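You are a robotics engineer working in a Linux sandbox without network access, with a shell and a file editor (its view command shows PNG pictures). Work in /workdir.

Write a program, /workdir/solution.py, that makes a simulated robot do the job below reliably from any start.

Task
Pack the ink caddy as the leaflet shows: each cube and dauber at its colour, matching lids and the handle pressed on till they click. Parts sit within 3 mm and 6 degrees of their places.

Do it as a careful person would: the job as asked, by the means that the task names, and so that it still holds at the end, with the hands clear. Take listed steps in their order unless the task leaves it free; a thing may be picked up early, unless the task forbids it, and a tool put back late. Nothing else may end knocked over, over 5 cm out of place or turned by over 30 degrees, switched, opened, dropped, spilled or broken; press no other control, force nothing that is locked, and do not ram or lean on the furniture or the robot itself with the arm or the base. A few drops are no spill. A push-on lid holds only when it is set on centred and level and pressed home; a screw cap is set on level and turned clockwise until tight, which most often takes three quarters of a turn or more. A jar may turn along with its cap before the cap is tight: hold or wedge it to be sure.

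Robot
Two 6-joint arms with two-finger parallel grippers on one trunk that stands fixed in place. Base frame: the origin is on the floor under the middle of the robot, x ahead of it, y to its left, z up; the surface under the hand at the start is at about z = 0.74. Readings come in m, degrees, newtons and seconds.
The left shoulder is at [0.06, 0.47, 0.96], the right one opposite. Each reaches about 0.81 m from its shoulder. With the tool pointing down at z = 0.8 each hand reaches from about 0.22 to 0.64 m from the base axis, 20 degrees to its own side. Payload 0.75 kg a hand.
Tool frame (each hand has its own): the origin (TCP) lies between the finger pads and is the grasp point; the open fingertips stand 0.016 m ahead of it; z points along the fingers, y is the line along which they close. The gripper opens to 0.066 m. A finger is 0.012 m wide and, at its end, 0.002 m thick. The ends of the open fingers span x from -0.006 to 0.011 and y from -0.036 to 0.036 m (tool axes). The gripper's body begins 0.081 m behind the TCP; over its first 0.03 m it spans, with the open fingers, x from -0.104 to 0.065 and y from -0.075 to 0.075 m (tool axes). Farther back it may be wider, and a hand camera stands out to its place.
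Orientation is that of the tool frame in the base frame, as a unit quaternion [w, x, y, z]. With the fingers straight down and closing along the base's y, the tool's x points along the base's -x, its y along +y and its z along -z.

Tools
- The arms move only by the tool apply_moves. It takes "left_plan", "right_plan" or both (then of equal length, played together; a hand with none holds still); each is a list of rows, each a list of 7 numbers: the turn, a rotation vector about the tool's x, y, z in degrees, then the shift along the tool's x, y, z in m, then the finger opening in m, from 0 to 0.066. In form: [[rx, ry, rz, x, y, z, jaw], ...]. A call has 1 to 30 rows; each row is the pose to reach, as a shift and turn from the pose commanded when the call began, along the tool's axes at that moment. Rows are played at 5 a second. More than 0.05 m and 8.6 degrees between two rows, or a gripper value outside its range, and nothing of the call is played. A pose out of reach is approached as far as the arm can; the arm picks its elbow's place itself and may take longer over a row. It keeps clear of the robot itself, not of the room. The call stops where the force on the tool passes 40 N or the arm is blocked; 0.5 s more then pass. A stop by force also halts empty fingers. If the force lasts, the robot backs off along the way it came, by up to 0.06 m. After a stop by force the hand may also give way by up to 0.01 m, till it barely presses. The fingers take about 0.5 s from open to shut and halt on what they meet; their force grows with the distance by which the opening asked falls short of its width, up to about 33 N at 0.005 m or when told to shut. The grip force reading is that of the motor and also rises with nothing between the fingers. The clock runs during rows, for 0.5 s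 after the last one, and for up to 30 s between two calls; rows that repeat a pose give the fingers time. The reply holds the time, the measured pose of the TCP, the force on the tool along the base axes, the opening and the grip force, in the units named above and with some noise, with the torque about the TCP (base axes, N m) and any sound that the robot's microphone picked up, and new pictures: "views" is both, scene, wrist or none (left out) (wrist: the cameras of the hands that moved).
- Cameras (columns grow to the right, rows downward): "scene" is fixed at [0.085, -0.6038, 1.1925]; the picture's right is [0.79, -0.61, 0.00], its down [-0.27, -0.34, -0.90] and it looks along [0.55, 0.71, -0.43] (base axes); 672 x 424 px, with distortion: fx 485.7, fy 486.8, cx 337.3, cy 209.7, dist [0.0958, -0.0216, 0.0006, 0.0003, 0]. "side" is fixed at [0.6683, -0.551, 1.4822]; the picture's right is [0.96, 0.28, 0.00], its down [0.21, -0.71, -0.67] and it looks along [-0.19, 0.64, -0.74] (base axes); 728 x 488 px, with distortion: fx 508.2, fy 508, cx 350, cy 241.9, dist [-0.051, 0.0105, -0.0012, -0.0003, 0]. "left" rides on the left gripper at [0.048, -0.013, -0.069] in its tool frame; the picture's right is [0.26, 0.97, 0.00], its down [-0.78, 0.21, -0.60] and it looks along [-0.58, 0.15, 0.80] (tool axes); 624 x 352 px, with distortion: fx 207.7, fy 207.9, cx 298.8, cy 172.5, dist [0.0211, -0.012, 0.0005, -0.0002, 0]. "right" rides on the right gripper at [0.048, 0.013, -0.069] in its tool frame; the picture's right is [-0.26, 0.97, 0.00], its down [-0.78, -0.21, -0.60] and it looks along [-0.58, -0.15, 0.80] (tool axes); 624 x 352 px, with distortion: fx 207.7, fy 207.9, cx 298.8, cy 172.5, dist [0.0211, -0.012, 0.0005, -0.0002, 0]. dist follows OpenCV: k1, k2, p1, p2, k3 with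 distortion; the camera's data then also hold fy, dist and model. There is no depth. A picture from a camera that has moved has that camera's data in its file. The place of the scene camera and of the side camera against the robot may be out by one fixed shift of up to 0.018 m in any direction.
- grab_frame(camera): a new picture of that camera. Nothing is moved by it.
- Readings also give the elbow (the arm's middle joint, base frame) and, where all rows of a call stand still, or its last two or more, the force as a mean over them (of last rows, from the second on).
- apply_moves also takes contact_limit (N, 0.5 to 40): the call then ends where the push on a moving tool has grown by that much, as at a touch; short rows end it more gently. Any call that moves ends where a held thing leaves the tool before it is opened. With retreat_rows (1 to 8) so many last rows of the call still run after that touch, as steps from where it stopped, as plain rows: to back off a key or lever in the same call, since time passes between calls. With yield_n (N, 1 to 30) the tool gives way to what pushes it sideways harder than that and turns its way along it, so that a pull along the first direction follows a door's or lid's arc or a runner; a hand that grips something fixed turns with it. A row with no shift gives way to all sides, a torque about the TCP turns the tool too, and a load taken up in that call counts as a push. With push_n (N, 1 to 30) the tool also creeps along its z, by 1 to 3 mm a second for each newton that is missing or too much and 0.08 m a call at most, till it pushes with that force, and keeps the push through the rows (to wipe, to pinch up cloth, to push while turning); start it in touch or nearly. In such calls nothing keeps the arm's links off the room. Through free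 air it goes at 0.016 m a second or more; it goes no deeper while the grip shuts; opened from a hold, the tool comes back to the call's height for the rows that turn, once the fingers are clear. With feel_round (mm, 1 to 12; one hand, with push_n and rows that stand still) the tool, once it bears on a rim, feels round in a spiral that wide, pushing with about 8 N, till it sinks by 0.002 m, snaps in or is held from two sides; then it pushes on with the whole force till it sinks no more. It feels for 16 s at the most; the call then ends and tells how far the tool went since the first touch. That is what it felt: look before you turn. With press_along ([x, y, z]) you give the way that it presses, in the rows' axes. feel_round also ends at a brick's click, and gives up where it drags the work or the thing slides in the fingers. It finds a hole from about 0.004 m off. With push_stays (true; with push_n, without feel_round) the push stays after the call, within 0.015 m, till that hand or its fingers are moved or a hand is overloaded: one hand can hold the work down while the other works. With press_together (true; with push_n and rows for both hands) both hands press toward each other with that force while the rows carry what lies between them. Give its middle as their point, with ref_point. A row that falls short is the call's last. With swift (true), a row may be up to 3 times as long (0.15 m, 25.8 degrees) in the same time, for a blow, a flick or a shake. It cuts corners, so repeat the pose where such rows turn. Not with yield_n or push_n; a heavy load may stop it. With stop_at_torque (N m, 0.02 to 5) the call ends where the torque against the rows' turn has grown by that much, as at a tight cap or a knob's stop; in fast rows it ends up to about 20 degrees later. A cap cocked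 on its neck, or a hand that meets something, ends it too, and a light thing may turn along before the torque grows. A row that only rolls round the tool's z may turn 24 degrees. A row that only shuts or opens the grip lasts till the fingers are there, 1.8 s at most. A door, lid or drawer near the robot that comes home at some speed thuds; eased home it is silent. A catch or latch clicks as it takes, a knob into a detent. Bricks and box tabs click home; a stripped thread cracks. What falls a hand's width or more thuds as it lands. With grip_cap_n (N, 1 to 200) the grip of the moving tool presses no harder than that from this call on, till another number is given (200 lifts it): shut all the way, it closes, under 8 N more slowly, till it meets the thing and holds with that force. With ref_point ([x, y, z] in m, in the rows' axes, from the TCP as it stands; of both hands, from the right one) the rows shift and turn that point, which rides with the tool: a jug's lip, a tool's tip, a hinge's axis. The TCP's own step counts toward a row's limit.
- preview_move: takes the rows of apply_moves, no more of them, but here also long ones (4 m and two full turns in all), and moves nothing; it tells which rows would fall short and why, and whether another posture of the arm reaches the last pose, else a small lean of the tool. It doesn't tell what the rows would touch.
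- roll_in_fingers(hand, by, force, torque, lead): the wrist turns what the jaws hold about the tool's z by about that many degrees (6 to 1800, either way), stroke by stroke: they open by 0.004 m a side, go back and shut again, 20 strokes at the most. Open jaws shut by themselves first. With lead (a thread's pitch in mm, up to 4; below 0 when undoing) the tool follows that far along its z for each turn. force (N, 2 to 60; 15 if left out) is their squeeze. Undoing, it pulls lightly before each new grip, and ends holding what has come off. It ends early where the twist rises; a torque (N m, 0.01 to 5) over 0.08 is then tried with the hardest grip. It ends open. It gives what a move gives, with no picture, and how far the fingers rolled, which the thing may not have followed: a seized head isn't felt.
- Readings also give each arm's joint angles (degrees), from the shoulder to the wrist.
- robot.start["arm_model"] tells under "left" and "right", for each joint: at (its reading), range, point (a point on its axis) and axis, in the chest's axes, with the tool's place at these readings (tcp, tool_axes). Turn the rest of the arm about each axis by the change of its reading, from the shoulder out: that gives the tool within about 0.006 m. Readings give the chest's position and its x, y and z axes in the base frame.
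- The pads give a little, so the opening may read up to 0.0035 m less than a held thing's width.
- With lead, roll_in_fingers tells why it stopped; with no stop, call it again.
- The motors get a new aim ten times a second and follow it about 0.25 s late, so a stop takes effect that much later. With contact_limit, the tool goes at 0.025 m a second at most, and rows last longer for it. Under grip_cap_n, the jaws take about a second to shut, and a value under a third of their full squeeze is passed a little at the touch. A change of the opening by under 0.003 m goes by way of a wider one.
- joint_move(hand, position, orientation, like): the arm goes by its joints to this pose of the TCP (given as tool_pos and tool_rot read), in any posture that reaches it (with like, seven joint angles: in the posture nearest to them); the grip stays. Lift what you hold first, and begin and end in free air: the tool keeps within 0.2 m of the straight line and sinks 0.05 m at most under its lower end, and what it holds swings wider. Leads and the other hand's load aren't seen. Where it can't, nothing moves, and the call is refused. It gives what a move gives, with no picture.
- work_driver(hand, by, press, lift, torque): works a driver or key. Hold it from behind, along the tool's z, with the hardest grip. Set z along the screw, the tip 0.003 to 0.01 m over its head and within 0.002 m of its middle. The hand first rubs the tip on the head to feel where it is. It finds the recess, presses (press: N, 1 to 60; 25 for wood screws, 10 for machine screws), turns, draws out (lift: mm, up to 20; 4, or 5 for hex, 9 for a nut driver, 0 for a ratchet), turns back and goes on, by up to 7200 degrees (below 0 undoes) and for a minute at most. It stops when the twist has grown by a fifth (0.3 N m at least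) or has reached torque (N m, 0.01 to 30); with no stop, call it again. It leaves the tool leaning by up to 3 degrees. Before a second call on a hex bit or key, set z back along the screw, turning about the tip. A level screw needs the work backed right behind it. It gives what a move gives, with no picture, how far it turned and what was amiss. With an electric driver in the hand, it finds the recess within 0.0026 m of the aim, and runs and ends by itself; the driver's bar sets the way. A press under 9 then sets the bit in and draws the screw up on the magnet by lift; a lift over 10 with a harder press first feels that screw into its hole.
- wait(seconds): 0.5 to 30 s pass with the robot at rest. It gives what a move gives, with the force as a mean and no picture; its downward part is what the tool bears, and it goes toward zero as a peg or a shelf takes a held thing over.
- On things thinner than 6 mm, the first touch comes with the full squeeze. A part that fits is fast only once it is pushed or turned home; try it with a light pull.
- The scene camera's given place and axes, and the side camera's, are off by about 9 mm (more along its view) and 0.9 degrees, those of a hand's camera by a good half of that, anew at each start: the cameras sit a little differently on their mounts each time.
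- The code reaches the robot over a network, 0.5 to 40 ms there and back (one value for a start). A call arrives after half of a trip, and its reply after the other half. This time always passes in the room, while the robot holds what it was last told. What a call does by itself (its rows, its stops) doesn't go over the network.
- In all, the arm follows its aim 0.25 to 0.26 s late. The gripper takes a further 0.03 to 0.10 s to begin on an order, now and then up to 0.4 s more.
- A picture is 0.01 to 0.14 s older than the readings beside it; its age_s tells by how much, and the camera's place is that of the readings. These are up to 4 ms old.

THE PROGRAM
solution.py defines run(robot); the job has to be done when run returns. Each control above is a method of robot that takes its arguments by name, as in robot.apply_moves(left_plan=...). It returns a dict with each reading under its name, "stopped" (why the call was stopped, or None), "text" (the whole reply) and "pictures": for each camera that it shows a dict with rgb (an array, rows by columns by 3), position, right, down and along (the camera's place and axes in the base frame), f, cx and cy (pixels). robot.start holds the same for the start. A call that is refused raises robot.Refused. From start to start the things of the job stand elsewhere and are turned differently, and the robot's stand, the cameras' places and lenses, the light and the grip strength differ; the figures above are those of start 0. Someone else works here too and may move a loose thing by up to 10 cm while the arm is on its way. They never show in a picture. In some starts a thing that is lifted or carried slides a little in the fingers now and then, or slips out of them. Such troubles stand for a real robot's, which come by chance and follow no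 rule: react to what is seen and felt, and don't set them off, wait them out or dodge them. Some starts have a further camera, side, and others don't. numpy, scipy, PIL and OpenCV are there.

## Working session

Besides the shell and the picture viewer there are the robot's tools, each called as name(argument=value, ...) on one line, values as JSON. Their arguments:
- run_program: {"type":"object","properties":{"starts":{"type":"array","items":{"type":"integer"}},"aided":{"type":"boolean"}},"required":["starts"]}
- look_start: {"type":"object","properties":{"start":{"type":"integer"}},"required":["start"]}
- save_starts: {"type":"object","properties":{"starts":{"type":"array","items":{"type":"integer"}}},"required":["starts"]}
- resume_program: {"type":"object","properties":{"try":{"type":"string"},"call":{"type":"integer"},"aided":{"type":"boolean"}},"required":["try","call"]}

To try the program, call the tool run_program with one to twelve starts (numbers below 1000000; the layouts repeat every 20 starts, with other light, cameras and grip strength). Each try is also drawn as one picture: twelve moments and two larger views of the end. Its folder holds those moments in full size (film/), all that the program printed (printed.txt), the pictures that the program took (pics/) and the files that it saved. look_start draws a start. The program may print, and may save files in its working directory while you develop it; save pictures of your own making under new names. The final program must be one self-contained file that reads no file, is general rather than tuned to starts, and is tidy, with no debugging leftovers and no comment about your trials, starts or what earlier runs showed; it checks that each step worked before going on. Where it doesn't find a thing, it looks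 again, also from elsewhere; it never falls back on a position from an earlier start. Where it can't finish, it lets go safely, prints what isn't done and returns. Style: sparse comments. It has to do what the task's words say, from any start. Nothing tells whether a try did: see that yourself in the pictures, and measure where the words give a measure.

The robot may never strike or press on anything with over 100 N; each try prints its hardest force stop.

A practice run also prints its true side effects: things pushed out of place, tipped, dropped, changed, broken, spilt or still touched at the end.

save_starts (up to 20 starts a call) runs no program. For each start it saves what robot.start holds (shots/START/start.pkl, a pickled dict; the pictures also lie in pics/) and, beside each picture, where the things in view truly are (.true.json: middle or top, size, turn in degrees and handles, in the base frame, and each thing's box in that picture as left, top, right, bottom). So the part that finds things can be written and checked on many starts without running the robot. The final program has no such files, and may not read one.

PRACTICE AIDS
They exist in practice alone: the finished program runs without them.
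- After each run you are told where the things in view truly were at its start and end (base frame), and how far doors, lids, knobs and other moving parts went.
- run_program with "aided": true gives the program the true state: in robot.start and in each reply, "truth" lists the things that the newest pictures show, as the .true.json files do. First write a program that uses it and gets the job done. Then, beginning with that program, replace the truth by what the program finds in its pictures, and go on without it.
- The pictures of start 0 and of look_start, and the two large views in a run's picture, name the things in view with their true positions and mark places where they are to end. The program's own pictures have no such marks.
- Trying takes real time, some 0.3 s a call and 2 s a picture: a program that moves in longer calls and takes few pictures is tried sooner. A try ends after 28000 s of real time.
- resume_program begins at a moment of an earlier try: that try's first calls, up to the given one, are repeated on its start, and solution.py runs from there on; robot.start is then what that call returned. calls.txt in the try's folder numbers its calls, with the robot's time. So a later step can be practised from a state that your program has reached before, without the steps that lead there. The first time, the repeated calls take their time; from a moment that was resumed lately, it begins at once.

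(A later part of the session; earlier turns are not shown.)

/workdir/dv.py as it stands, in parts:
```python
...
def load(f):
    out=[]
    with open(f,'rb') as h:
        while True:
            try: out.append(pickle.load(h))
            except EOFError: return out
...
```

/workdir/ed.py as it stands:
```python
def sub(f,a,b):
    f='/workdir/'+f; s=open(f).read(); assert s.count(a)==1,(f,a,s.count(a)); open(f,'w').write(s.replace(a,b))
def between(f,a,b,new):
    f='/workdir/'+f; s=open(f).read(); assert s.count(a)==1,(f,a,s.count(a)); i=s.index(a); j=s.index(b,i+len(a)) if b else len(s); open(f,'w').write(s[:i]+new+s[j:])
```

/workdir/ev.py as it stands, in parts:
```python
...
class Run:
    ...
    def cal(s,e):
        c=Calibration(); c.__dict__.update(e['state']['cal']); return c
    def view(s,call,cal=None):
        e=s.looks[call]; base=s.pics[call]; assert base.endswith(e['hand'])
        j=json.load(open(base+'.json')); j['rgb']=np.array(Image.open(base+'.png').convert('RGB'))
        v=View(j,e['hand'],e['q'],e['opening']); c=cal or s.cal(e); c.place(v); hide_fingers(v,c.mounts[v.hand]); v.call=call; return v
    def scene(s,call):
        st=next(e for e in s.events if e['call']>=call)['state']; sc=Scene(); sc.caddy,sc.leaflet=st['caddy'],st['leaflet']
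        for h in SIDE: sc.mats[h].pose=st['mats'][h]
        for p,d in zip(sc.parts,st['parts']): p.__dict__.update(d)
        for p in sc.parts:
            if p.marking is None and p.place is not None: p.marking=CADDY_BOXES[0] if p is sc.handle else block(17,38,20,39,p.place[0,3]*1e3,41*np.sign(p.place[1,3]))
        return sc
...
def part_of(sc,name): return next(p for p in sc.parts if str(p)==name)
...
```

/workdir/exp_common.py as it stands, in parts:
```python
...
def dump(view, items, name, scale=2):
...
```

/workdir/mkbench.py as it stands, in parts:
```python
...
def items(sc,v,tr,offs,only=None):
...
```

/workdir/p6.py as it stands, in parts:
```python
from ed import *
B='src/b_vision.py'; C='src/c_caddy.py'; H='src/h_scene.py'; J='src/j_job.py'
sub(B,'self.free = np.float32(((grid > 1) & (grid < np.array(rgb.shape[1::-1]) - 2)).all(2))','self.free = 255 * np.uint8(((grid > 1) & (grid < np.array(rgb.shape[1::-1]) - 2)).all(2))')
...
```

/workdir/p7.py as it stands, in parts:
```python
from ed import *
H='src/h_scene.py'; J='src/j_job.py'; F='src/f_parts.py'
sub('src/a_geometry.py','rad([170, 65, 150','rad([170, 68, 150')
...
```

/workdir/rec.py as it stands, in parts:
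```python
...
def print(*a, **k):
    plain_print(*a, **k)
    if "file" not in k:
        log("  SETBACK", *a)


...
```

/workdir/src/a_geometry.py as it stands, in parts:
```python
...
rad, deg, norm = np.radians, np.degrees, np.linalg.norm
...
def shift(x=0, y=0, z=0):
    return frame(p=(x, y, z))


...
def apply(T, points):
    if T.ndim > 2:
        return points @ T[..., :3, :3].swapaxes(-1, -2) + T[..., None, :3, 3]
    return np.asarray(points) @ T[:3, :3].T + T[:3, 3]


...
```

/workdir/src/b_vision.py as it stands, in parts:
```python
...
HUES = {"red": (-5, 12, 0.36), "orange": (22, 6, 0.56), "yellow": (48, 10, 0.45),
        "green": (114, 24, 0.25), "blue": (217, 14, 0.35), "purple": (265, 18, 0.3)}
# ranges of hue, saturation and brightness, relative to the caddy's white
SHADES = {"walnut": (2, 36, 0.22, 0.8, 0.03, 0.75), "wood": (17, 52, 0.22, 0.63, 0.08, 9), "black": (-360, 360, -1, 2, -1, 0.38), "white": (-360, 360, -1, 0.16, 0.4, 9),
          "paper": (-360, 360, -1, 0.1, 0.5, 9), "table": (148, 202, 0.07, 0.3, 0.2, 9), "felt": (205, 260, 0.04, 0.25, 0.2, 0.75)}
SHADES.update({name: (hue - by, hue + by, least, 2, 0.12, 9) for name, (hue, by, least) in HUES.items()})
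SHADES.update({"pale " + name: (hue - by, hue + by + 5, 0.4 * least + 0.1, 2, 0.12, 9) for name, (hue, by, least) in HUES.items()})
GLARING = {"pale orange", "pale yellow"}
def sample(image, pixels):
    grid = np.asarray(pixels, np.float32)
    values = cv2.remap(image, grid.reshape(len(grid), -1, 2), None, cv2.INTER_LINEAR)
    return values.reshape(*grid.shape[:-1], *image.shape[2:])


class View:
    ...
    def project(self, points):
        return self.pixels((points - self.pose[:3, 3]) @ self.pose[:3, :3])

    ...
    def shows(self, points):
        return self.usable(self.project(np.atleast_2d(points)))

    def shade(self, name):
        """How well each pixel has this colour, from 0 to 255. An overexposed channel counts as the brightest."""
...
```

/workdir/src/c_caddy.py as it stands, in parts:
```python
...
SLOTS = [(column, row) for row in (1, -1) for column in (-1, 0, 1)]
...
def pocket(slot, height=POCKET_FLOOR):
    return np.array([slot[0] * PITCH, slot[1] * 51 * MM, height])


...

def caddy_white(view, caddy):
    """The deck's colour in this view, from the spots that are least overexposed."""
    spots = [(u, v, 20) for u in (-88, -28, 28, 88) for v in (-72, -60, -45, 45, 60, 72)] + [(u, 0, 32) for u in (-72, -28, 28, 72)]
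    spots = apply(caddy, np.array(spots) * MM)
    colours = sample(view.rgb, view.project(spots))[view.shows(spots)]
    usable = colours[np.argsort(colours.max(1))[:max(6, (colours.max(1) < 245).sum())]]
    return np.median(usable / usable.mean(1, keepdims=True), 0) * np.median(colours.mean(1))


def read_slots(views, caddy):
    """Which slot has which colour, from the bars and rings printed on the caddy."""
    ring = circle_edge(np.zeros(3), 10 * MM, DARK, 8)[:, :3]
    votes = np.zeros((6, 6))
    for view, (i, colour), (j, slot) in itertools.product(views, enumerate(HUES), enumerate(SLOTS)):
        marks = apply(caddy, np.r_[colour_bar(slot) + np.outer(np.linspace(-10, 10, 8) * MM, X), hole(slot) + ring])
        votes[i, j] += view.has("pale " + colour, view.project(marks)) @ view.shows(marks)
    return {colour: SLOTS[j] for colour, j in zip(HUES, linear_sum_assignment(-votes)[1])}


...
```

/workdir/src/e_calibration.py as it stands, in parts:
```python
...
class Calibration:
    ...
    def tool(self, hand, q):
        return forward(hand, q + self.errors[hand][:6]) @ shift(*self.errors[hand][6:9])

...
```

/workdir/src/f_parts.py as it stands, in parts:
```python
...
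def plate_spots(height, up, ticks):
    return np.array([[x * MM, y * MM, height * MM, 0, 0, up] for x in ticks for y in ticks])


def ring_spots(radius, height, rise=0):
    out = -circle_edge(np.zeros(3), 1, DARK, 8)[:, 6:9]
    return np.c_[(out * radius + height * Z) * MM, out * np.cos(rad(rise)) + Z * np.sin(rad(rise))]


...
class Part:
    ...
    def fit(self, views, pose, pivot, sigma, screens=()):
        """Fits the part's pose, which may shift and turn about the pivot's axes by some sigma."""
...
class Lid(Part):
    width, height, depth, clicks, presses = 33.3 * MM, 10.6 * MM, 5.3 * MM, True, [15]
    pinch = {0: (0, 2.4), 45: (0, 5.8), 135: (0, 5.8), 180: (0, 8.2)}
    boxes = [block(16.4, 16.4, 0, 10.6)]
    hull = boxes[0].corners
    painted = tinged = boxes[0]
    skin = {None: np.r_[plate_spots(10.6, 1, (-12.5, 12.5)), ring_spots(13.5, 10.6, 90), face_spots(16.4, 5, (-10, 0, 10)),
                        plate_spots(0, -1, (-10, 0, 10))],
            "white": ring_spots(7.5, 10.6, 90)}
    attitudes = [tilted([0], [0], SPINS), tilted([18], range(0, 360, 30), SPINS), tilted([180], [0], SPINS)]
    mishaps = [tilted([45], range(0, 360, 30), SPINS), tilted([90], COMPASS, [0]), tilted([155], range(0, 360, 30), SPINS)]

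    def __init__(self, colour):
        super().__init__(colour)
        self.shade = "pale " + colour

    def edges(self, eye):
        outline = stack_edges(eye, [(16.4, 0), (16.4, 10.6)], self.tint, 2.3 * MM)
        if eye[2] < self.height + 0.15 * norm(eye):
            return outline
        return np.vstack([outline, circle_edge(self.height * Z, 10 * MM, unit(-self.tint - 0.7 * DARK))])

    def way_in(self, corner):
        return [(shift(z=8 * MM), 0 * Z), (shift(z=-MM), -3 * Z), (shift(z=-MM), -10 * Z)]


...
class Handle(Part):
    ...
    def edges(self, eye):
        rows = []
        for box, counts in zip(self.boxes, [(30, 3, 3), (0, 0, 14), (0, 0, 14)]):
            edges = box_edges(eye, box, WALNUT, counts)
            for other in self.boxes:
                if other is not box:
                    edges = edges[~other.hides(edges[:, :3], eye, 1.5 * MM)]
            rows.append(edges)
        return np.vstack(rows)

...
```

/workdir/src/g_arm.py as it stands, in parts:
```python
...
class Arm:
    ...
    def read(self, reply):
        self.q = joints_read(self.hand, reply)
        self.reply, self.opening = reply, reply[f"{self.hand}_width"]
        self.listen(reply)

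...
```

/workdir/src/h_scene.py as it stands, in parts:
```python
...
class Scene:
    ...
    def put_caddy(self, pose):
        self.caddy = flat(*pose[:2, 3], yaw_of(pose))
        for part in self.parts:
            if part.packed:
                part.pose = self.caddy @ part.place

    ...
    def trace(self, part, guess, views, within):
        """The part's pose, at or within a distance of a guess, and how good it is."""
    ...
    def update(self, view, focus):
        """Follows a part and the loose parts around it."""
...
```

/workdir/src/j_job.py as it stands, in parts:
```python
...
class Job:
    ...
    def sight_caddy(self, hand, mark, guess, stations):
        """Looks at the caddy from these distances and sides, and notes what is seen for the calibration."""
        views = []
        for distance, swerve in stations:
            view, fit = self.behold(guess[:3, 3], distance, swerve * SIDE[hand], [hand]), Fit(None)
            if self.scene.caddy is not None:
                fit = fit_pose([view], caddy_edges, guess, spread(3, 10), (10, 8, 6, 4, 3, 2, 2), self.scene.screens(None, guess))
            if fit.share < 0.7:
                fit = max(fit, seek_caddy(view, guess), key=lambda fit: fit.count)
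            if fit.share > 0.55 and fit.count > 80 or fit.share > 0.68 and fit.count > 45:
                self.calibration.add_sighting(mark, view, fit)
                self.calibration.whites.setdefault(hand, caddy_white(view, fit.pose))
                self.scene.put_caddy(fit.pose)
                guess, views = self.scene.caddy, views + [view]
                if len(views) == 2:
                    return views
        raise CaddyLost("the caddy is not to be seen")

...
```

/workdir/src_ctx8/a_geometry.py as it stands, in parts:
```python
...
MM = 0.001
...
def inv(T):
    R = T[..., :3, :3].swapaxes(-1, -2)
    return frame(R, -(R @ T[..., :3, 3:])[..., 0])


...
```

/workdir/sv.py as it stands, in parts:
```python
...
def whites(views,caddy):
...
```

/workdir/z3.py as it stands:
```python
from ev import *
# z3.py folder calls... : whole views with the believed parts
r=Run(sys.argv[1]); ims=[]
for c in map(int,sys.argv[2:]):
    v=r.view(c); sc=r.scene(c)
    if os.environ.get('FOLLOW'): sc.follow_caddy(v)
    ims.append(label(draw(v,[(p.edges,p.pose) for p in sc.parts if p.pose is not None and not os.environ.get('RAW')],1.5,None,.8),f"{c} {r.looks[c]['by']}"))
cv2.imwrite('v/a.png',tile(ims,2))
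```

View /workdir/runs/027_start56/film.png

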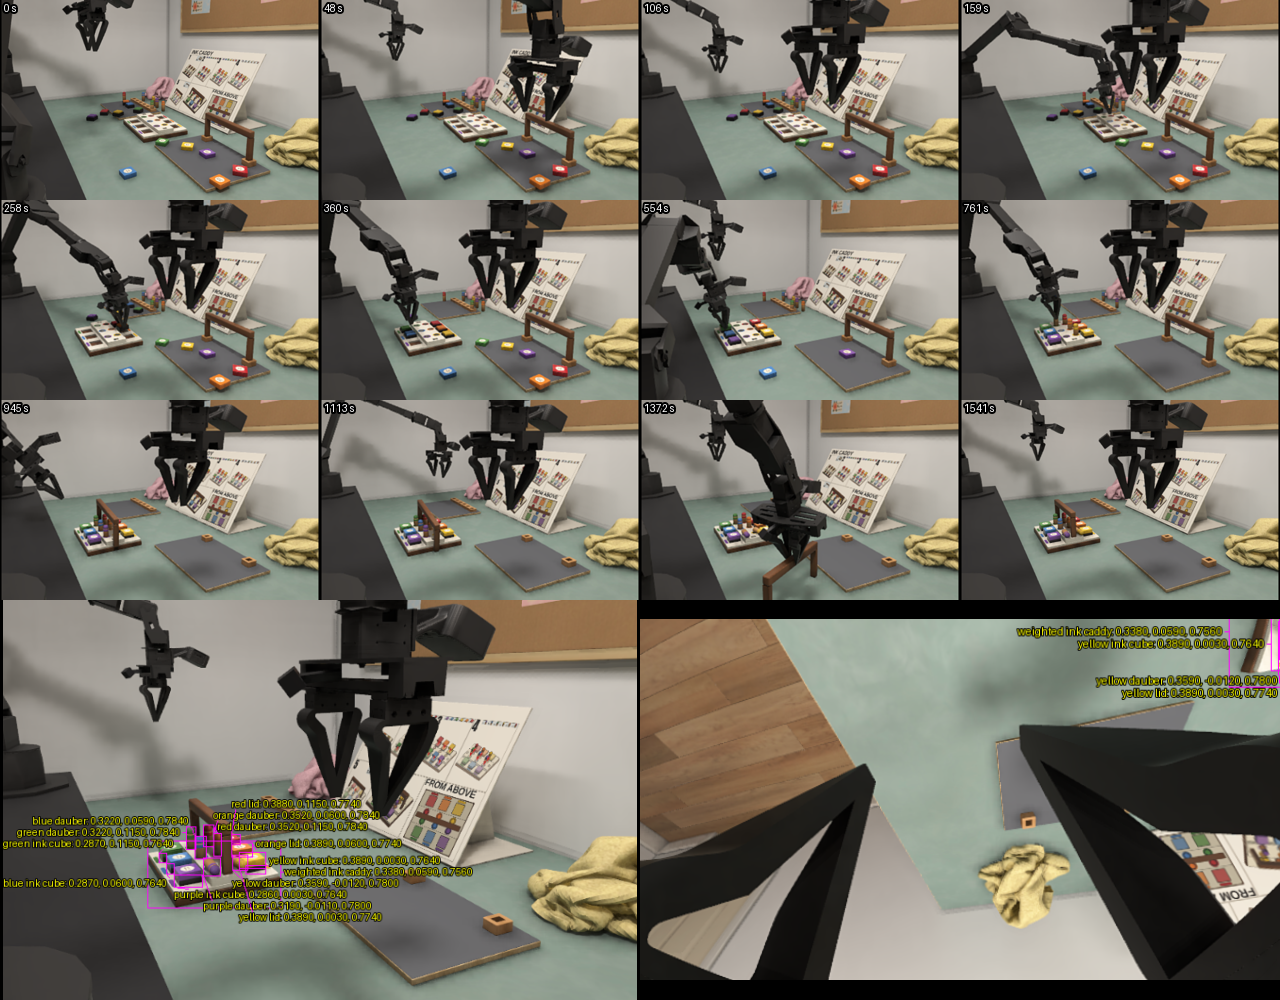

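```bash
cd /workdir && export OMP_NUM_THREADS=1; sed -n 143,160p src/j_job.py; sed -n 95,212p src/a_geometry.py; python - <<'E'
from ev import *
r=Run('027_start56')
for e in r.events:
    if e['call']>=725 and e['call']<750:
        s=e['state']; cal=r.cal(e); print(e['call'],e['kind'],s['arm'])
        for h,a in s['arms'].items(): print('   ',h,deg(a['q']),'aim',deg(a['aim']),'bias',deg(a['bias']),'cmd',deg(a['command']),cal.tool(h,a['q'])[:3,3])
E
```

```text
    def search(self, part):
        """Looks for a part, from where it was last or the like of it lie outward; what is seen is checked from another side."""
        scene, best = self.scene, (None, FOUND)
        start = scene.mats["right" if part.clicks else "left"].pose[:2, 3] if part.pose is None else part.middle[:2]
        for spot in sorted([start, *SURVEY["left"], *SURVEY["right"], *OUTSKIRTS], key=lambda spot: norm(start - spot)):
            swerve = self.random.uniform(10, 35) * self.random.choice((1, -1))
            view = self.behold(spot + self.random.uniform(-0.02, 0.02, 2), 0.15 + part.height / 2, swerve)
            pose, score = scene.find(part, [view]) if part.pose is None else scene.trace(part, part.pose, [view], np.inf)
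            if score > 0.7 * FOUND:
                second = self.behold(pose[:3, 3], 0.11 + part.height / 2, -swerve, [view.hand])
                best = better(best, scene.trace(part, pose, [view, second], 0.05))
            if best[1] > SURE:
                break
        if best[0] is None:
            raise Setback("it is not to be seen")
        part.pose, part.lost = best[0], False



def unit(v):
    v = np.asarray(v, float)
    return v / np.sqrt(v * v @ np.ones((v.shape[-1], 1)) + 1e-24)


def largest(v):
    return np.maximum(np.maximum(v[..., 0], v[..., 1]), v[..., 2])


def wrap(angle, period=2 * np.pi):
    return (angle + period / 2) % period - period / 2


def spread(degrees, millimetres):
    """Standard deviations of a twist."""
    return np.r_[rad(np.broadcast_to(degrees, 3)), MM * np.broadcast_to(millimetres, 3)]


def pointing(position, heading=0.0, lean=0.0):
    """Tool pose with the fingers down, leaning by so many degrees toward the heading."""
    return frame(rz(rad(heading)) @ ry(np.pi - rad(lean)), position)


class Box:
    def __init__(self, pose, half):
        self.pose, self.half = pose, np.asarray(half, float)

    def placed(self, T):
        return Box(T @ self.pose, self.half)

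    def distance(self, points):
        beyond = abs((points - self.pose[:3, 3]) @ self.pose[:3, :3]) - self.half
        return np.sqrt(np.maximum(beyond, 0) ** 2 @ np.ones(3)) + np.minimum(largest(beyond), 0)

    def hides(self, points, eye, margin=0.0):
        """Whether the box lies between each point and the eye."""
        start = (points - self.pose[:3, 3]) @ self.pose[:3, :3]
        way = (eye - points) @ self.pose[:3, :3] + 1e-12
        middle, span = -start / way, (self.half + margin) / abs(way)
        enter, leave = largest(middle - span), -largest(-middle - span)
        return (enter < leave) & (leave > 0) & (enter < 1)

    def crust(self, step):
        """Points on the surface, at most a step apart."""
        grid = np.stack(np.meshgrid(*[np.linspace(-1, 1, int(2 * half / step) + 2) for half in self.half]), -1).reshape(-1, 3)
        return apply(self.pose, grid[abs(grid).max(1) == 1] * self.half)

    @property
    def corners(self):
        return apply(self.pose, CORNERS * self.half)


def block(half_x, half_y, bottom, top, x=0.0, y=0.0):
    """An upright box, given in millimetres."""
    return Box(shift(x * MM, y * MM, (bottom + top) / 2 * MM), np.array([half_x, half_y, (top - bottom) / 2]) * MM)


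# ---------------------------------------------------------------- kinematics

SIDE, OTHER = {"left": 1, "right": -1}, {"left": "right", "right": "left"}
UPPER_ARM, BEND, FOREARM, HAND = np.hypot(0.0596, 0.3), np.arctan2(0.0596, 0.3), 0.3, 0.1997
LOWEST, HIGHEST = rad([-170, -60, 26, -120, 9, -168]), rad([170, 68, 150, 120, 120, 168])


def shoulder(hand):
    return np.array([0.06, 0.47 * SIDE[hand], 0.96])


def bearing(hand, spot):
    x, y, _ = spot - shoulder(hand)
    return deg(np.arctan2(y, x))


def forward(hand, q):
    s = -SIDE[hand]
    waist = rz(s * q[0])
    forearm = waist @ ry(q[1] + q[2])
    R = forearm @ rz(s * q[3]) @ ry(q[4]) @ rz(s * q[5])
    upper = waist @ ry(q[1] + BEND)[:, 2] * UPPER_ARM
    return frame(R, shoulder(hand) + upper + forearm[:, 2] * FOREARM + R[:, 2] * HAND)


def inverse(hand, T):
    """Joint angles for tool poses; beyond reach, those of the nearly stretched arm."""
    s = -SIDE[hand]
    x, y, z = np.moveaxis(T[..., :3, 3] - T[..., :3, 2] * HAND - shoulder(hand), -1, 0)
    c = np.clip((x * x + y * y + z * z - UPPER_ARM ** 2 - FOREARM ** 2) / (2 * UPPER_ARM * FOREARM), -1, 0.985)
    bend, waist = np.arccos(c), np.arctan2(y, x)
    upper = np.arctan2(np.hypot(x, y), z) - np.arctan2(FOREARM * np.sin(bend), UPPER_ARM + FOREARM * c)
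    M = (rz(waist) @ ry(upper + bend)).swapaxes(-1, -2) @ T[..., :3, :3]
    return np.stack([s * waist, upper - BEND, bend + BEND, s * np.arctan2(M[..., 1, 2], M[..., 0, 2]),
                     np.arccos(np.clip(M[..., 2, 2], -1, 1)), s * np.arctan2(M[..., 2, 1], -M[..., 2, 0])], -1)


def jacobian(hand, q):
    """Twist of the tool, in its own frame, for each joint."""
    back = inv(forward(hand, q))
    return np.array([twist_of(back @ forward(hand, q + step)) for step in np.eye(6) * 1e-6]).T / 1e-6


def joints_read(hand, reply):
    """Joint angles from both the joints' and the tool's readings."""
    q = rad(reply[f"{hand}_joint angles"])[[0, 1, 3, 4, 5, 6]]
    w, x, y, z = reply[f"{hand}_tool_rot"]
    read = frame(Rotation.from_quat([x, y, z, w]).as_matrix(), reply[f"{hand}_tool_pos"])
    J = jacobian(hand, q) / spread(0.06, 0.1)[:, None]
    miss = twist_of(inv(forward(hand, q)) @ read) / spread(0.06, 0.1)
    return q + np.linalg.solve(J.T @ J + np.eye(6) / rad(0.045) ** 2, J.T @ miss)


def nominal_mount(hand):
    s = SIDE[hand]
    along = unit([-0.5756, 0.1522 * s, 0.8034])
    right = unit(np.cross(along, Z)) * np.sign(np.cross(along, Z)[1])
    return frame(np.c_[right, np.cross(along, right), along], (0.048, -0.013 * s, -0.069))

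725 look left
    left [62.49 36.71 60.18 -1.7  80.66 23.63] aim [62.49 36.71 60.18 -1.7  80.66 23.63] bias [-0.09 -0.5   0.97 -0.04 -0.54 -0.07] cmd [62.58 35.68 60.72 -1.72 80.07 23.82] [0.31 0.01 0.93]
    right [ 14.5  -12.72 119.81  -0.4   72.27  14.71] aim [ 14.5  -12.72 119.81  -0.4   72.27  14.71] bias [-0.    0.05  0.01  0.05 -0.24 -0.07] cmd [ 14.34 -14.13 119.75  -0.44  72.21  14.71] [ 0.33 -0.4   0.98]
727 look left
    left [ 61.71  36.21  61.26  -2.25  79.96 -17.18] aim [ 61.71  36.21  61.26  -2.25  79.96 -17.18] bias [-0.07 -0.47  0.9   0.06 -0.48  0.08] cmd [ 61.52  32.83  62.13  -2.31  79.32 -17.15] [0.32 0.01 0.93]
    right [ 14.5  -12.72 119.81  -0.4   72.27  14.71] aim [ 14.5  -12.72 119.81  -0.4   72.27  14.71] bias [-0.    0.05  0.01  0.05 -0.24 -0.07] cmd [ 14.34 -14.13 119.75  -0.44  72.21  14.71] [ 0.33 -0.4   0.98]
729 look left
    left [63.17 37.55 58.91 -1.8  81.13 59.34] aim [63.17 37.55 58.91 -1.8  81.13 59.34] bias [-0.09 -0.56  1.04 -0.12 -0.61  0.14] cmd [63.2  36.59 59.22 -1.85 80.64 59.66] [0.31 0.   0.93]
    right [ 14.5  -12.72 119.81  -0.4   72.27  14.71] aim [ 14.5  -12.72 119.81  -0.4   72.27  14.71] bias [-0.    0.05  0.01  0.05 -0.24 -0.07] cmd [ 14.34 -14.13 119.75  -0.44  72.21  14.71] [ 0.33 -0.4   0.98]
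731 look left
    left [ 61.11  36.8   60.19  -2.46  80.27 -52.36] aim [ 61.11  36.8   60.19  -2.46  80.27 -52.36] bias [-0.09 -0.43  0.84  0.1  -0.39  0.03] cmd [ 60.88  33.5   60.9   -2.39  79.81 -52.55] [0.32 0.01 0.93]
    right [ 14.5  -12.72 119.81  -0.4   72.27  14.71] aim [ 14.5  -12.72 119.81  -0.4   72.27  14.71] bias [-0.    0.05  0.01  0.05 -0.24 -0.07] cmd [ 14.34 -14.13 119.75  -0.44  72.21  14.71] [ 0.33 -0.4   0.98]
731 advance left
    left [ 61.11  36.8   60.19  -2.46  80.27 -52.36] aim [ 61.11  36.8   60.19  -2.46  80.27 -52.36] bias [-0.09 -0.43  0.84  0.1  -0.39  0.03] cmd [ 60.88  33.5   60.9   -2.39  79.81 -52.55] [0.32 0.01 0.93]
    right [ 14.5  -12.72 119.81  -0.4   72.27  14.71] aim [ 14.5  -12.72 119.81  -0.4   72.27  14.71] bias [-0.    0.05  0.01  0.05 -0.24 -0.07] cmd [ 14.34 -14.13 119.75  -0.44  72.21  14.71] [ 0.33 -0.4   0.98]
735 advance left
    left [ 62.39  34.52  78.14   1.91  53.53 -14.59] aim [ 62.39  34.52  78.14   1.91  53.53 -14.59] bias [ 0.01  0.07 -0.16 -0.08  0.18  0.25] cmd [ 62.41  31.81  77.07   1.6   54.02 -14.02] [ 0.31 -0.01  0.86]
    right [ 14.5  -12.72 119.81  -0.4   72.27  14.71] aim [ 14.5  -12.72 119.81  -0.4   72.27  14.71] bias [-0.    0.05  0.01  0.05 -0.24 -0.07] cmd [ 14.34 -14.13 119.75  -0.44  72.21  14.71] [ 0.33 -0.4   0.98]
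739 advance left
    left [ 62.29  34.63  76.9    1.58  54.71 -13.93] aim [ 62.29  34.63  76.9    1.58  54.71 -13.93] bias [-0.01  0.06  0.    0.22 -0.11 -0.08] cmd [ 62.28  31.9   76.1    1.76  54.72 -13.91] [ 0.31 -0.01  0.87]
    right [ 14.5  -12.72 119.81  -0.4   72.27  14.71] aim [ 14.5  -12.72 119.81  -0.4   72.27  14.71] bias [-0.    0.05  0.01  0.05 -0.24 -0.07] cmd [ 14.34 -14.13 119.75  -0.44  72.21  14.71] [ 0.33 -0.4   0.98]
743 advance left
    left [ 62.33  34.81  77.1    2.36  54.07 -15.06] aim [ 62.33  34.81  77.1    2.36  54.07 -15.06] bias [-0.03 -0.   -0.01 -0.12  0.03  0.32] cmd [ 62.27  31.98  76.29   1.97  54.32 -14.38] [ 0.31 -0.01  0.87]
    right [ 14.5  -12.72 119.81  -0.4   72.27  14.71] aim [ 14.5  -12.72 119.81  -0.4   72.27  14.71] bias [-0.    0.05  0.01  0.05 -0.24 -0.07] cmd [ 14.34 -14.13 119.75  -0.44  72.21  14.71] [ 0.33 -0.4   0.98]
747 advance left
    left [ 62.22  34.39  77.49   2.28  53.98 -14.8 ] aim [ 62.22  34.39  77.49   2.28  53.98 -14.8 ] bias [-0.04  0.06 -0.12 -0.09  0.07  0.28] cmd [ 62.16  31.67  76.5    1.94  54.31 -14.19] [ 0.31 -0.01  0.87]
    right [ 14.5  -12.72 119.81  -0.4   72.27  14.71] aim [ 14.5  -12.72 119.81  -0.4   72.27  14.71] bias [-0.    0.05  0.01  0.05 -0.24 -0.07] cmd [ 14.34 -14.13 119.75  -0.44  72.21  14.71] [ 0.33 -0.4   0.98]
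```

```bash
cd /workdir && export OMP_NUM_THREADS=1; cat > b8.py <<'E'
from ev import *
# handle: pick views of all runs; trace from the believed pose with offsets
seen=set()
for folder in sorted(os.listdir('runs'))[::-1]:
    if folder[:3] not in ('026','027') : continue
    r=Run(folder); adv=[e for e in r.events if e['kind']=='advance' and e['part']=='handle']
    if not adv: continue
    cs=[c for c,e in r.looks.items() if c>adv[0]['call'] and e['by']=='pick'][:2]; out=[]
    for c in cs:
        sc=r.scene(adv[0]['call']); v=r.view(c); h=sc.handle; g=h.pose
        for d in (0,6,-6):
            pose,score=sc.trace(h,g@shift(d*MM,1.5*MM),[v],.14)
            out.append(f"{(inv(g)@pose)[0,3]*1e3:5.1f}/{score:.2f}")
        out.append('|')
    print(folder,*out)
E
python b8.py
```

```text
027_start58   9.7/0.57   9.8/0.57   9.7/0.57 |  13.2/0.61   0.1/0.64  13.2/0.61 |
027_start56  15.6/0.55  15.6/0.55  15.6/0.55 |  16.6/0.44  16.6/0.44  16.6/0.44 |
027_start55   3.7/0.48   3.8/0.49   1.5/0.47 |   1.9/0.68   3.2/0.67  17.9/0.65 |
027_start51  -1.0/0.63  -0.2/0.62  -2.9/0.63 |   0.0/0.74   2.4/0.78  -2.7/0.70 |
027_start47  -1.9/0.48  -2.7/0.49  -4.4/0.52 |  -0.4/0.75   0.2/0.75   0.1/0.75 |
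027_start34  -0.4/0.59   0.0/0.59  -3.0/0.56 |  -0.7/0.78   1.0/0.77  -2.7/0.73 |
027_start30  -0.8/0.53  -1.3/0.51  -2.5/0.49 |   9.2/0.64  -0.6/0.67  -2.0/0.67 |
027_start29   0.6/0.66   2.3/0.64   0.0/0.66 |   1.6/0.71   3.7/0.72  -5.3/0.67 |
027_start22  -0.2/0.68   2.2/0.67  -1.8/0.66 |   1.2/0.75   4.0/0.81  -4.3/0.74 |
026_start37   0.3/0.62   2.7/0.60  -2.1/0.63 |   0.0/0.69   3.4/0.69  -2.7/0.67 |
026_start34  -1.4/0.61  -0.4/0.61  -3.3/0.58 |  -2.0/0.78   5.9/0.78  -2.2/0.76 |
026_start32  25.0/0.53  -0.9/0.49  25.0/0.53 |  -0.2/0.75   0.8/0.72  -2.8/0.66 |
026_start30  -0.4/0.50   0.9/0.52  -2.3/0.48 |  -0.0/0.66   2.2/0.66  -1.4/0.66 |
026_start29   1.5/0.51   2.2/0.52  -2.1/0.56 |   0.9/0.67   3.2/0.68   2.2/0.68 |
026_start28   1.5/0.63   4.0/0.62  -1.8/0.60 |   0.5/0.46   7.3/0.49  -7.1/0.43 |
026_start26   0.1/0.55   1.8/0.58  -1.8/0.56 |   1.2/0.77   2.3/0.78   2.1/0.77 |
026_start25  -1.8/0.46  -0.9/0.45  -2.3/0.45 |  -0.9/0.69  -0.6/0.74  -3.1/0.72 |
026_start24  -0.2/0.68   0.9/0.66  -2.2/0.68 |  -0.1/0.70   2.8/0.65  -2.4/0.70 |
026_start22  -0.4/0.68   2.2/0.67  -2.0/0.68 |   1.2/0.78   4.0/0.78   5.1/0.84 |
026_start20  -1.8/0.57   9.8/0.50  -1.5/0.57 |  -0.2/0.77   2.9/0.78  -3.1/0.75 |
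```

```bash
cd /workdir && export OMP_NUM_THREADS=1; cat > b9.py <<'E'
from ev import *
# colour of shaded white faces of the caddy against the pooled deck
data=pickle.load(open('v/whites.pkl','rb'))
ch=lambda a:np.median(a/a.mean(1,keepdims=True),0) if len(a) else np.zeros(3)
for (folder,h),(deck,table) in data.items():
    if folder[:3]!='027': continue
    if h=='left': r=Run(folder); adv=[e for e in r.events if e['kind']=='advance']; sc=r.scene(adv[0]['call']); cal=r.cal(adv[0])
    ref=ch(deck[deck.max(1)<245]); side,floor=[],[]
    for c,e in r.looks.items():
        if c<=15 and e['hand']==h:
            v=r.view(c,cal); eye=apply(inv(sc.caddy),v.pose[:3,3])
            S=np.array([(u,29*np.sign(eye[1]),26) for u in (-84,-70,-56,-42,-28,-14,0,14,28,42,56,70,84)])*MM if abs(eye[1])>.08 else np.zeros((0,3))
            F=np.array([pocket(s)+np.array([a,b,0])*MM for s in SLOTS for a in (-9,9) for b in (-9,9)])
            for L,P in ((side,S),(floor,F)):
                if len(P):
                    P=apply(sc.caddy,P); L.append(sample(v.rgb,v.project(P))[v.shows(P)])
    out=[]
    for L in (side,floor):
        a=np.vstack(L) if L else np.zeros((0,3)); u=a[a.max(1)<245]; out.append(f"{len(u)}/{len(a)} {ch(u)/ref} {int(np.median(a.mean(1))) if len(a) else 0}")
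    print(folder[9:],h[0],*out)
E
python b9.py; python z3.py 027_start41 13 15 8 10
```

```text
58 l 13/13 [1.03 1.01 0.96] 90 44/44 [1.23 0.94 0.8 ] 67
58 r 13/13 [1.02 1.   0.97] 117 40/43 [1.24 0.94 0.79] 72
56 l 13/13 [1.04 1.01 0.95] 108 45/45 [1.25 0.94 0.8 ] 74
56 r 13/13 [1.02 1.   0.97] 127 38/42 [1.25 0.94 0.77] 73
55 l 13/13 [1.04 1.   0.95] 98 44/44 [1.25 0.94 0.78] 70
55 r 13/13 [1.03 1.   0.96] 87 43/43 [1.25 0.93 0.76] 57
53 l 13/13 [1.04 1.   0.95] 83 42/42 [1.25 0.93 0.76] 63
53 r 13/13 [1.03 1.   0.96] 106 40/44 [1.27 0.92 0.73] 63
51 l 13/13 [1.05 1.   0.94] 74 39/39 [1.25 0.94 0.78] 65
51 r 11/11 [1.04 1.01 0.94] 88 45/45 [1.26 0.94 0.79] 74
47 l 23/23 [1.03 1.   0.97] 111 43/46 [1.22 0.95 0.82] 82
47 r 13/13 [1.02 1.   0.97] 136 43/45 [1.27 0.94 0.78] 86
41 l 10/10 [1.05 1.   0.94] 88 40/44 [1.26 0.94 0.78] 80
41 r 13/13 [1.06 1.   0.93] 91 42/44 [1.27 0.94 0.74] 85
39 l 13/13 [1.06 1.   0.94] 103 39/39 [1.29 0.94 0.76] 63
39 r 13/13 [1.07 1.   0.93] 117 45/45 [1.3  0.93 0.76] 71
34 l 13/13 [1.03 1.   0.96] 109 44/44 [1.24 0.94 0.8 ] 80
34 r 13/13 [1.03 1.   0.97] 133 44/47 [1.25 0.93 0.78] 76
30 l 12/12 [1.01 1.   0.98] 151 43/43 [1.21 0.94 0.81] 85
30 r 24/24 [1.03 1.   0.97] 119 41/41 [1.22 0.94 0.79] 76
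29 l 13/13 [1.04 1.01 0.95] 109 43/43 [1.24 0.95 0.8 ] 80
29 r 13/13 [1.03 1.01 0.96] 115 41/42 [1.25 0.94 0.78] 65
22 l 13/13 [1.06 1.   0.93] 108 41/41 [1.29 0.93 0.74] 69
22 r 13/13 [1.04 1.   0.95] 118 44/44 [1.27 0.94 0.76] 66
```

View /workdir/v/a.png

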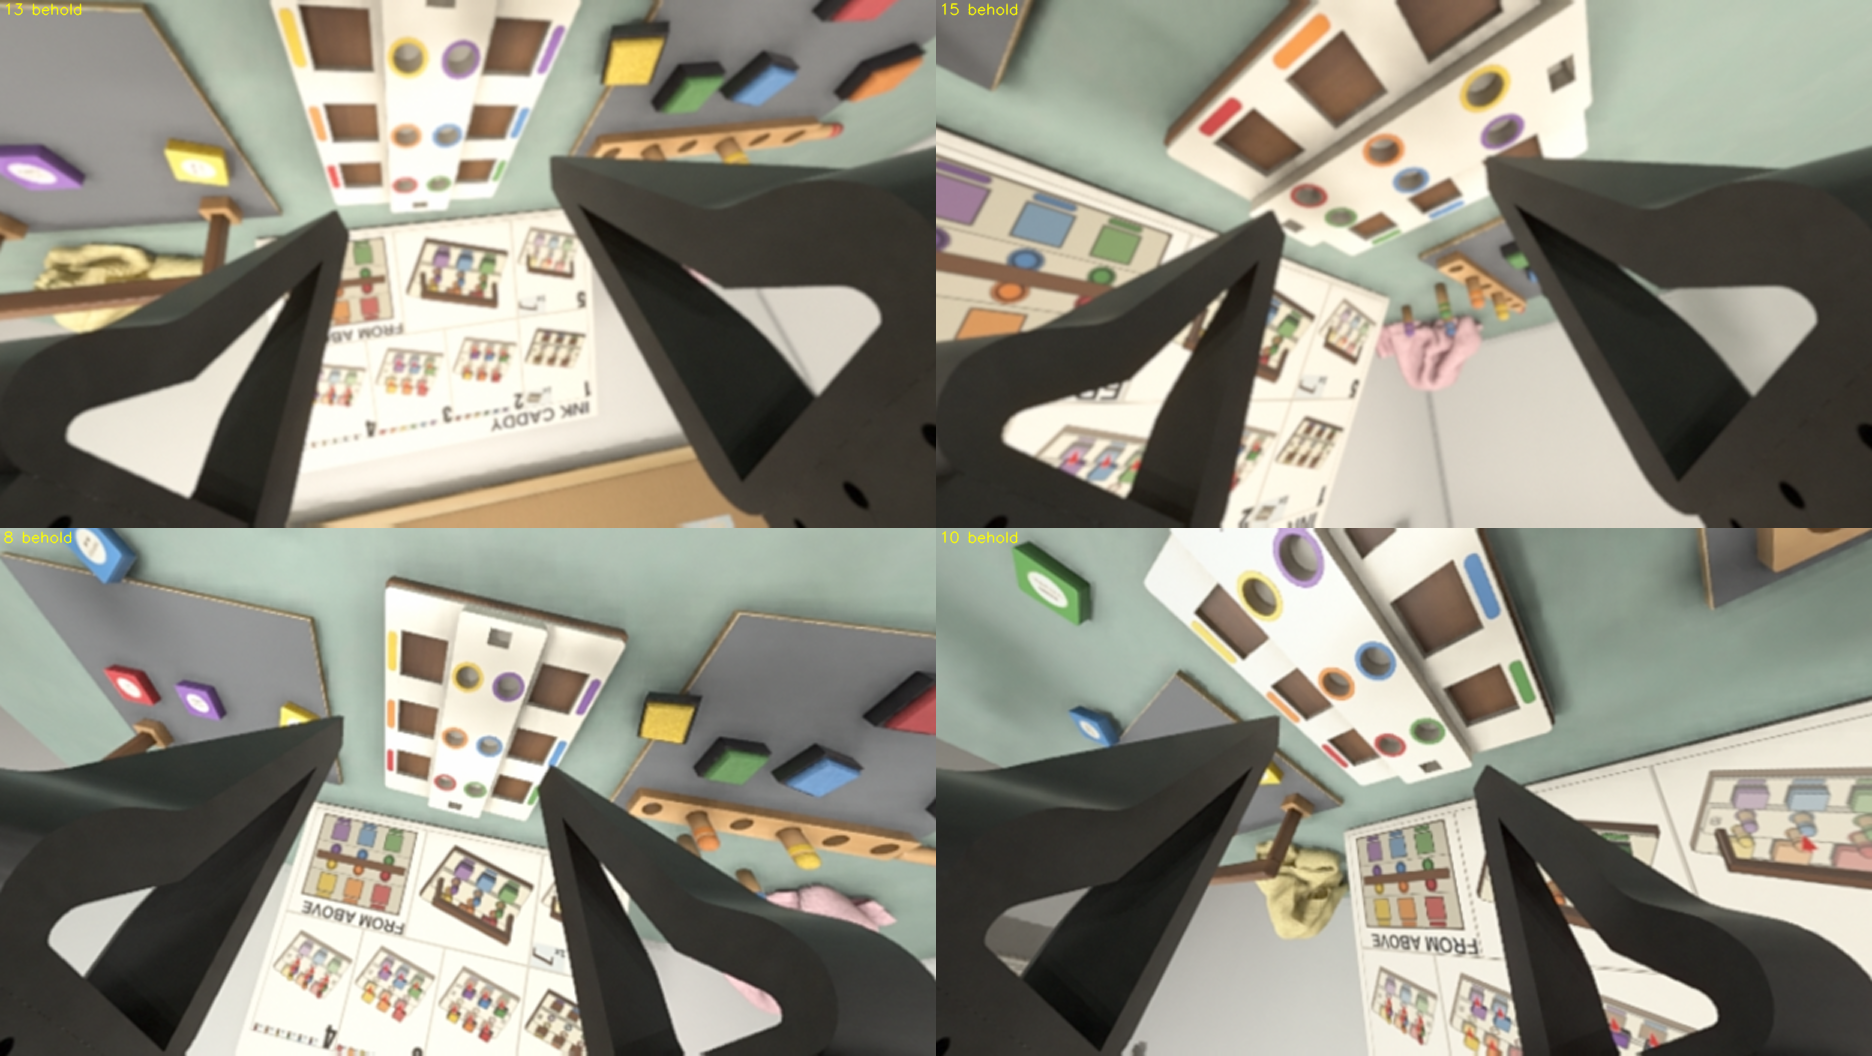

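```bash
cd /workdir && export OMP_NUM_THREADS=1; python - <<'E'
from ed import *
s=open('src/c_caddy.py').read()
i=s.index('def caddy_white'); j=s.index('def read_slots')
s=s[:i]+'''def caddy_white(views, poses):
    """The caddy's white, from the spots that are not overexposed. The spine's side lies in a warm shade."""
    deck = [(u, v, 20) for u in (-88, -28, 28, 88) for v in (-72, -60, -45, 45, 60, 72)] + [(u, 0, 32) for u in (-72, -28, 28, 72)]
    lit, shaded = [], []
    for view, pose in zip(views, poses):
        side = [(u, 29 * np.sign(apply(inv(pose), view.pose[:3, 3])[1]), 26) for u in range(-75, 76, 30)]
        for colours, spots in ((lit, deck), (shaded, side)):
            spots = apply(pose, np.array(spots) * MM)
            colours += list(sample(view.rgb, view.project(spots))[view.shows(spots)])
    colours = np.array(lit + [colour / (1.04, 1, 0.95) for colour in shaded])
    usable = colours[np.argsort(colours.max(1))[:max(6, (colours.max(1) < 245).sum())]]
    return np.median(usable / usable.mean(1, keepdims=True), 0) * np.median(np.mean(lit, 1))


'''+s[j:]
open('src/c_caddy.py','w').write(s)
sub('src/j_job.py','''        views = []
        for distance, swerve in stations:''','''        views, poses = [], []
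        for distance, swerve in stations:''')
sub('src/j_job.py','''                self.calibration.whites.setdefault(hand, caddy_white(view, fit.pose))
                self.scene.put_caddy(fit.pose)
                guess, views = self.scene.caddy, views + [view]
                if len(views) == 2:
                    return views''','''                self.scene.put_caddy(fit.pose)
                guess, views, poses = self.scene.caddy, views + [view], poses + [fit.pose]
                if len(views) == 2:
                    self.calibration.whites.setdefault(hand, caddy_white(views, poses))
                    return views''')
E
cat > b10.py <<'E'
from ev import *
data=pickle.load(open('v/whites.pkl','rb')); W={}
ch=lambda a:np.median(a/a.mean(1,keepdims=True),0) if len(a) else np.zeros(3)
for (folder,h),(deck,table) in data.items():
    if h=='left': r=Run(folder); adv=[e for e in r.events if e['kind']=='advance']; sc=r.scene(adv[0]['call']); cal=r.cal(adv[0])
    ref=ch(deck[deck.max(1)<245]); vs=[r.view(c,cal) for c,e in r.looks.items() if e['hand']==h][:2]
    w=W[folder,h]=caddy_white(vs,[sc.caddy]*2); print(folder[9:],h[0],w/w.mean()/ref,int(w.mean()),end='\n' if h=='right' else '   ')
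pickle.dump(W,open('v/newwhite.pkl','wb'))
E
python b10.py
cat > b11.py <<'E'
from ev import *
# label and paint saturation of lids in pick views
W=pickle.load(open('v/newwhite.pkl','rb')); L={c:[] for c in HUES}; P={c:[] for c in HUES}
for folder in sorted({k[0] for k in W}):
    r=Run(folder); name=None; n=0
    for e in r.events:
        if e['kind']=='advance': name=e['part']
        elif e['by']=='pick' and name.endswith('lid') and n<14:
            p=part_of(r.scene(e['call']),name)
            if p.pose is None or p.pose[2,2]<.9: continue
            n+=1; v=r.view(e['call']); w=W[folder,e['hand']]
            q=part_of(r.scene(e['call']+1),name); T=q.pose if q.pose is not None and q.pose[2,2]>.9 else p.pose
            for D,rad_ in ((L,6.5),(P,13.5)):
                c=sample(v.rgb,v.project(apply(T,ring_spots(rad_,10.6,90)[:,:3])))/w; D[p.colour].append(np.median(1-c.min(1)/c.max(1)))
for c in HUES: print(c,len(L[c]),'label',np.percentile(L[c],[50,90,97,100]),'paint',np.percentile(P[c],[0,3,10,50]))
E
python b11.py
```

```text
58 l [1.   1.   1.01] 205   58 r [0.99 1.   1.01] 238
56 l [1. 1. 1.] 221   56 r [1. 1. 1.] 242
55 l [1. 1. 1.] 222   55 r [1. 1. 1.] 193
53 l [1. 1. 1.] 195   53 r [1. 1. 1.] 206
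51 l [1. 1. 1.] 203   51 r [1. 1. 1.] 221
47 l [1. 1. 1.] 236   47 r [0.98 1.   1.02] 254
41 l [1. 1. 1.] 244   41 r [1.   1.   0.99] 249
39 l [1.02 1.   0.99] 210   39 r [1.01 1.   1.  ] 232
34 l [0.99 1.   1.01] 238   34 r [1.   1.   1.01] 240
30 l [0.99 1.   1.01] 238   30 r [0.99 1.   1.01] 217
29 l [1. 1. 1.] 235   29 r [1. 1. 1.] 222
22 l [1.01 1.   0.98] 215   22 r [1. 1. 1.] 201
37 l [1.01 1.   0.98] 209   37 r [1. 1. 1.] 218
32 l [0.99 1.   1.01] 240   32 r [0.99 1.   1.01] 223
28 l [1. 1. 1.] 223   28 r [0.99 1.   1.01] 227
26 l [1.02 1.   0.98] 204   26 r [0.97 1.   1.04] 236
25 l [1. 1. 1.] 228   25 r [1.01 1.   0.99] 222
24 l [1.01 1.   0.99] 218   24 r [1. 1. 1.] 218
20 l [1. 1. 1.] 210   20 r [0.99 1.   1.01] 202
red 41 label [0.07 0.13 0.16 0.17] paint [0.5  0.55 0.61 0.69]
orange 34 label [0.08 0.12 0.13 0.14] paint [0.47 0.48 0.59 0.69]
yellow 38 label [0.1  0.17 0.2  0.21] paint [0.6  0.61 0.71 0.76]
green 36 label [0.07 0.16 0.17 0.17] paint [0.38 0.39 0.39 0.44]
blue 34 label [0.09 0.14 0.17 0.19] paint [0.45 0.45 0.46 0.58]
purple 35 label [0.11 0.15 0.16 0.16] paint [0.06 0.44 0.44 0.49]
```

```bash
cd /workdir && export OMP_NUM_THREADS=1; python - <<'E'
from ed import *
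between('src/b_vision.py','SHADES = {"walnut"','SHADES.update({name:','''SHADES = {"walnut": (2, 36, 0.22, 0.8, 0.03, 0.75), "wood": (17, 52, 0.22, 0.63, 0.08, 9), "black": (-360, 360, -1, 2, -1, 0.38),
          "label": (-360, 360, -1, 0.26, 0.3, 9), "paper": (-360, 360, -1, 0.1, 0.5, 9),
          "table": (148, 202, 0.07, 0.3, 0.2, 9), "felt": (205, 260, 0.04, 0.25, 0.2, 0.75)}
''')
sub('src/f_parts.py','''                        plate_spots(0, -1, (-10, 0, 10))],
            "white": ring_spots(7.5, 10.6, 90)}''','''                        plate_spots(0, -1, (-11, 11)), ring_spots(6, 0, -90)],
            "label": ring_spots(7.5, 10.6, 90)}''')
sub('src/f_parts.py','[(30, 3, 3), (0, 0, 14), (0, 0, 14)]','[(24, 8, 4), (0, 0, 14), (0, 0, 14)]')
E
sed -n 1,16p src/b_vision.py; cat ed.py; python b8.py
```

```text
# ---------------------------------------------------------------- pictures and edge fitting

DARK = -np.ones(3) / np.sqrt(3)
HUES = {"red": (-5, 12, 0.36), "orange": (22, 6, 0.56), "yellow": (48, 10, 0.45),
        "green": (114, 24, 0.25), "blue": (217, 14, 0.35), "purple": (265, 18, 0.3)}

# ranges of hue, saturation and brightness, relative to the caddy's white
SHADES = {"walnut": (2, 36, 0.22, 0.8, 0.03, 0.75), "wood": (17, 52, 0.22, 0.63, 0.08, 9), "black": (-360, 360, -1, 2, -1, 0.38),
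          "label": (-360, 360, -1, 0.26, 0.3, 9), "paper": (-360, 360, -1, 0.1, 0.5, 9),
          "table": (148, 202, 0.07, 0.3, 0.2, 9), "felt": (205, 260, 0.04, 0.25, 0.2, 0.75)}
SHADES.update({name: (hue - by, hue + by, least, 2, 0.12, 9) for name, (hue, by, least) in HUES.items()})
SHADES.update({"pale " + name: (hue - by, hue + by + 5, 0.4 * least + 0.1, 2, 0.12, 9) for name, (hue, by, least) in HUES.items()})
GLARING = {"pale orange", "pale yellow"}


def sample(image, pixels):
def sub(f,a,b):
    f='/workdir/'+f; s=open(f).read(); assert s.count(a)==1,(f,a,s.count(a)); open(f,'w').write(s.replace(a,b))
def between(f,a,b,new):
    f='/workdir/'+f; s=open(f).read(); assert s.count(a)==1,(f,a,s.count(a)); i=s.index(a); j=s.index(b,i+len(a)) if b else len(s); open(f,'w').write(s[:i]+new+s[j:])
027_start58  -2.5/0.55   9.9/0.50  -4.7/0.54 |  11.9/0.55  -1.0/0.59  11.9/0.55 |
027_start56  -2.0/0.47  15.4/0.47  -4.2/0.49 |  -1.8/0.39  -1.0/0.43  -3.4/0.38 |
027_start55   3.5/0.52   3.8/0.52   1.6/0.52 |   1.9/0.72   3.1/0.71  -0.2/0.69 |
027_start51  -1.1/0.65   1.1/0.64  -2.8/0.67 |  -0.2/0.76   1.9/0.79  -2.6/0.72 |
027_start47  -2.1/0.52  -3.0/0.52  -4.2/0.53 |  -0.7/0.73  -0.2/0.80   2.1/0.77 |
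027_start34  -0.5/0.61  -0.1/0.62  -3.5/0.58 |  -0.7/0.81   0.7/0.82   0.3/0.82 |
027_start30  -1.0/0.57  -0.0/0.56  -2.7/0.52 |   9.2/0.57  -0.2/0.68  -2.2/0.69 |
027_start29   0.7/0.68   2.6/0.64   1.3/0.70 |   1.2/0.75   3.3/0.73  -0.8/0.71 |
027_start22  -0.0/0.71   2.1/0.69  -1.8/0.70 |   0.9/0.77   3.4/0.82  -2.2/0.74 |
026_start37   0.2/0.68   2.3/0.64  -0.6/0.67 |   0.4/0.68   3.1/0.71  -2.8/0.69 |
026_start34  -1.5/0.64   0.4/0.63  -3.7/0.59 |  -1.2/0.83  -0.2/0.80  -2.2/0.82 |
026_start32  -1.7/0.49   0.3/0.51  -3.6/0.50 |  -0.4/0.74   0.5/0.75   0.6/0.74 |
026_start30  -0.6/0.52   1.2/0.54  -2.4/0.53 |  -0.1/0.69   0.2/0.69  -2.6/0.67 |
026_start29   1.3/0.55   1.6/0.56  -1.9/0.56 |   1.1/0.70   3.1/0.70   2.2/0.70 |
026_start28   1.6/0.66   3.8/0.63   1.6/0.66 |   0.4/0.44   7.2/0.50  -6.9/0.45 |
026_start26  -0.2/0.58   1.8/0.59  -1.6/0.58 |   1.3/0.79   2.3/0.79   2.0/0.78 |
026_start25  -1.9/0.52  -1.1/0.49  -2.4/0.52 |  -1.2/0.70   1.1/0.74  -3.3/0.74 |
026_start24   0.1/0.67   0.7/0.68  -2.2/0.69 |   0.0/0.71   2.6/0.68  -3.0/0.69 |
026_start22   0.0/0.71   1.9/0.69  -2.3/0.71 |   1.2/0.78   3.7/0.77  -1.7/0.76 |
026_start20  -1.5/0.60   0.7/0.60  -1.6/0.60 |  -0.6/0.77   1.9/0.83  -3.1/0.77 |
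```

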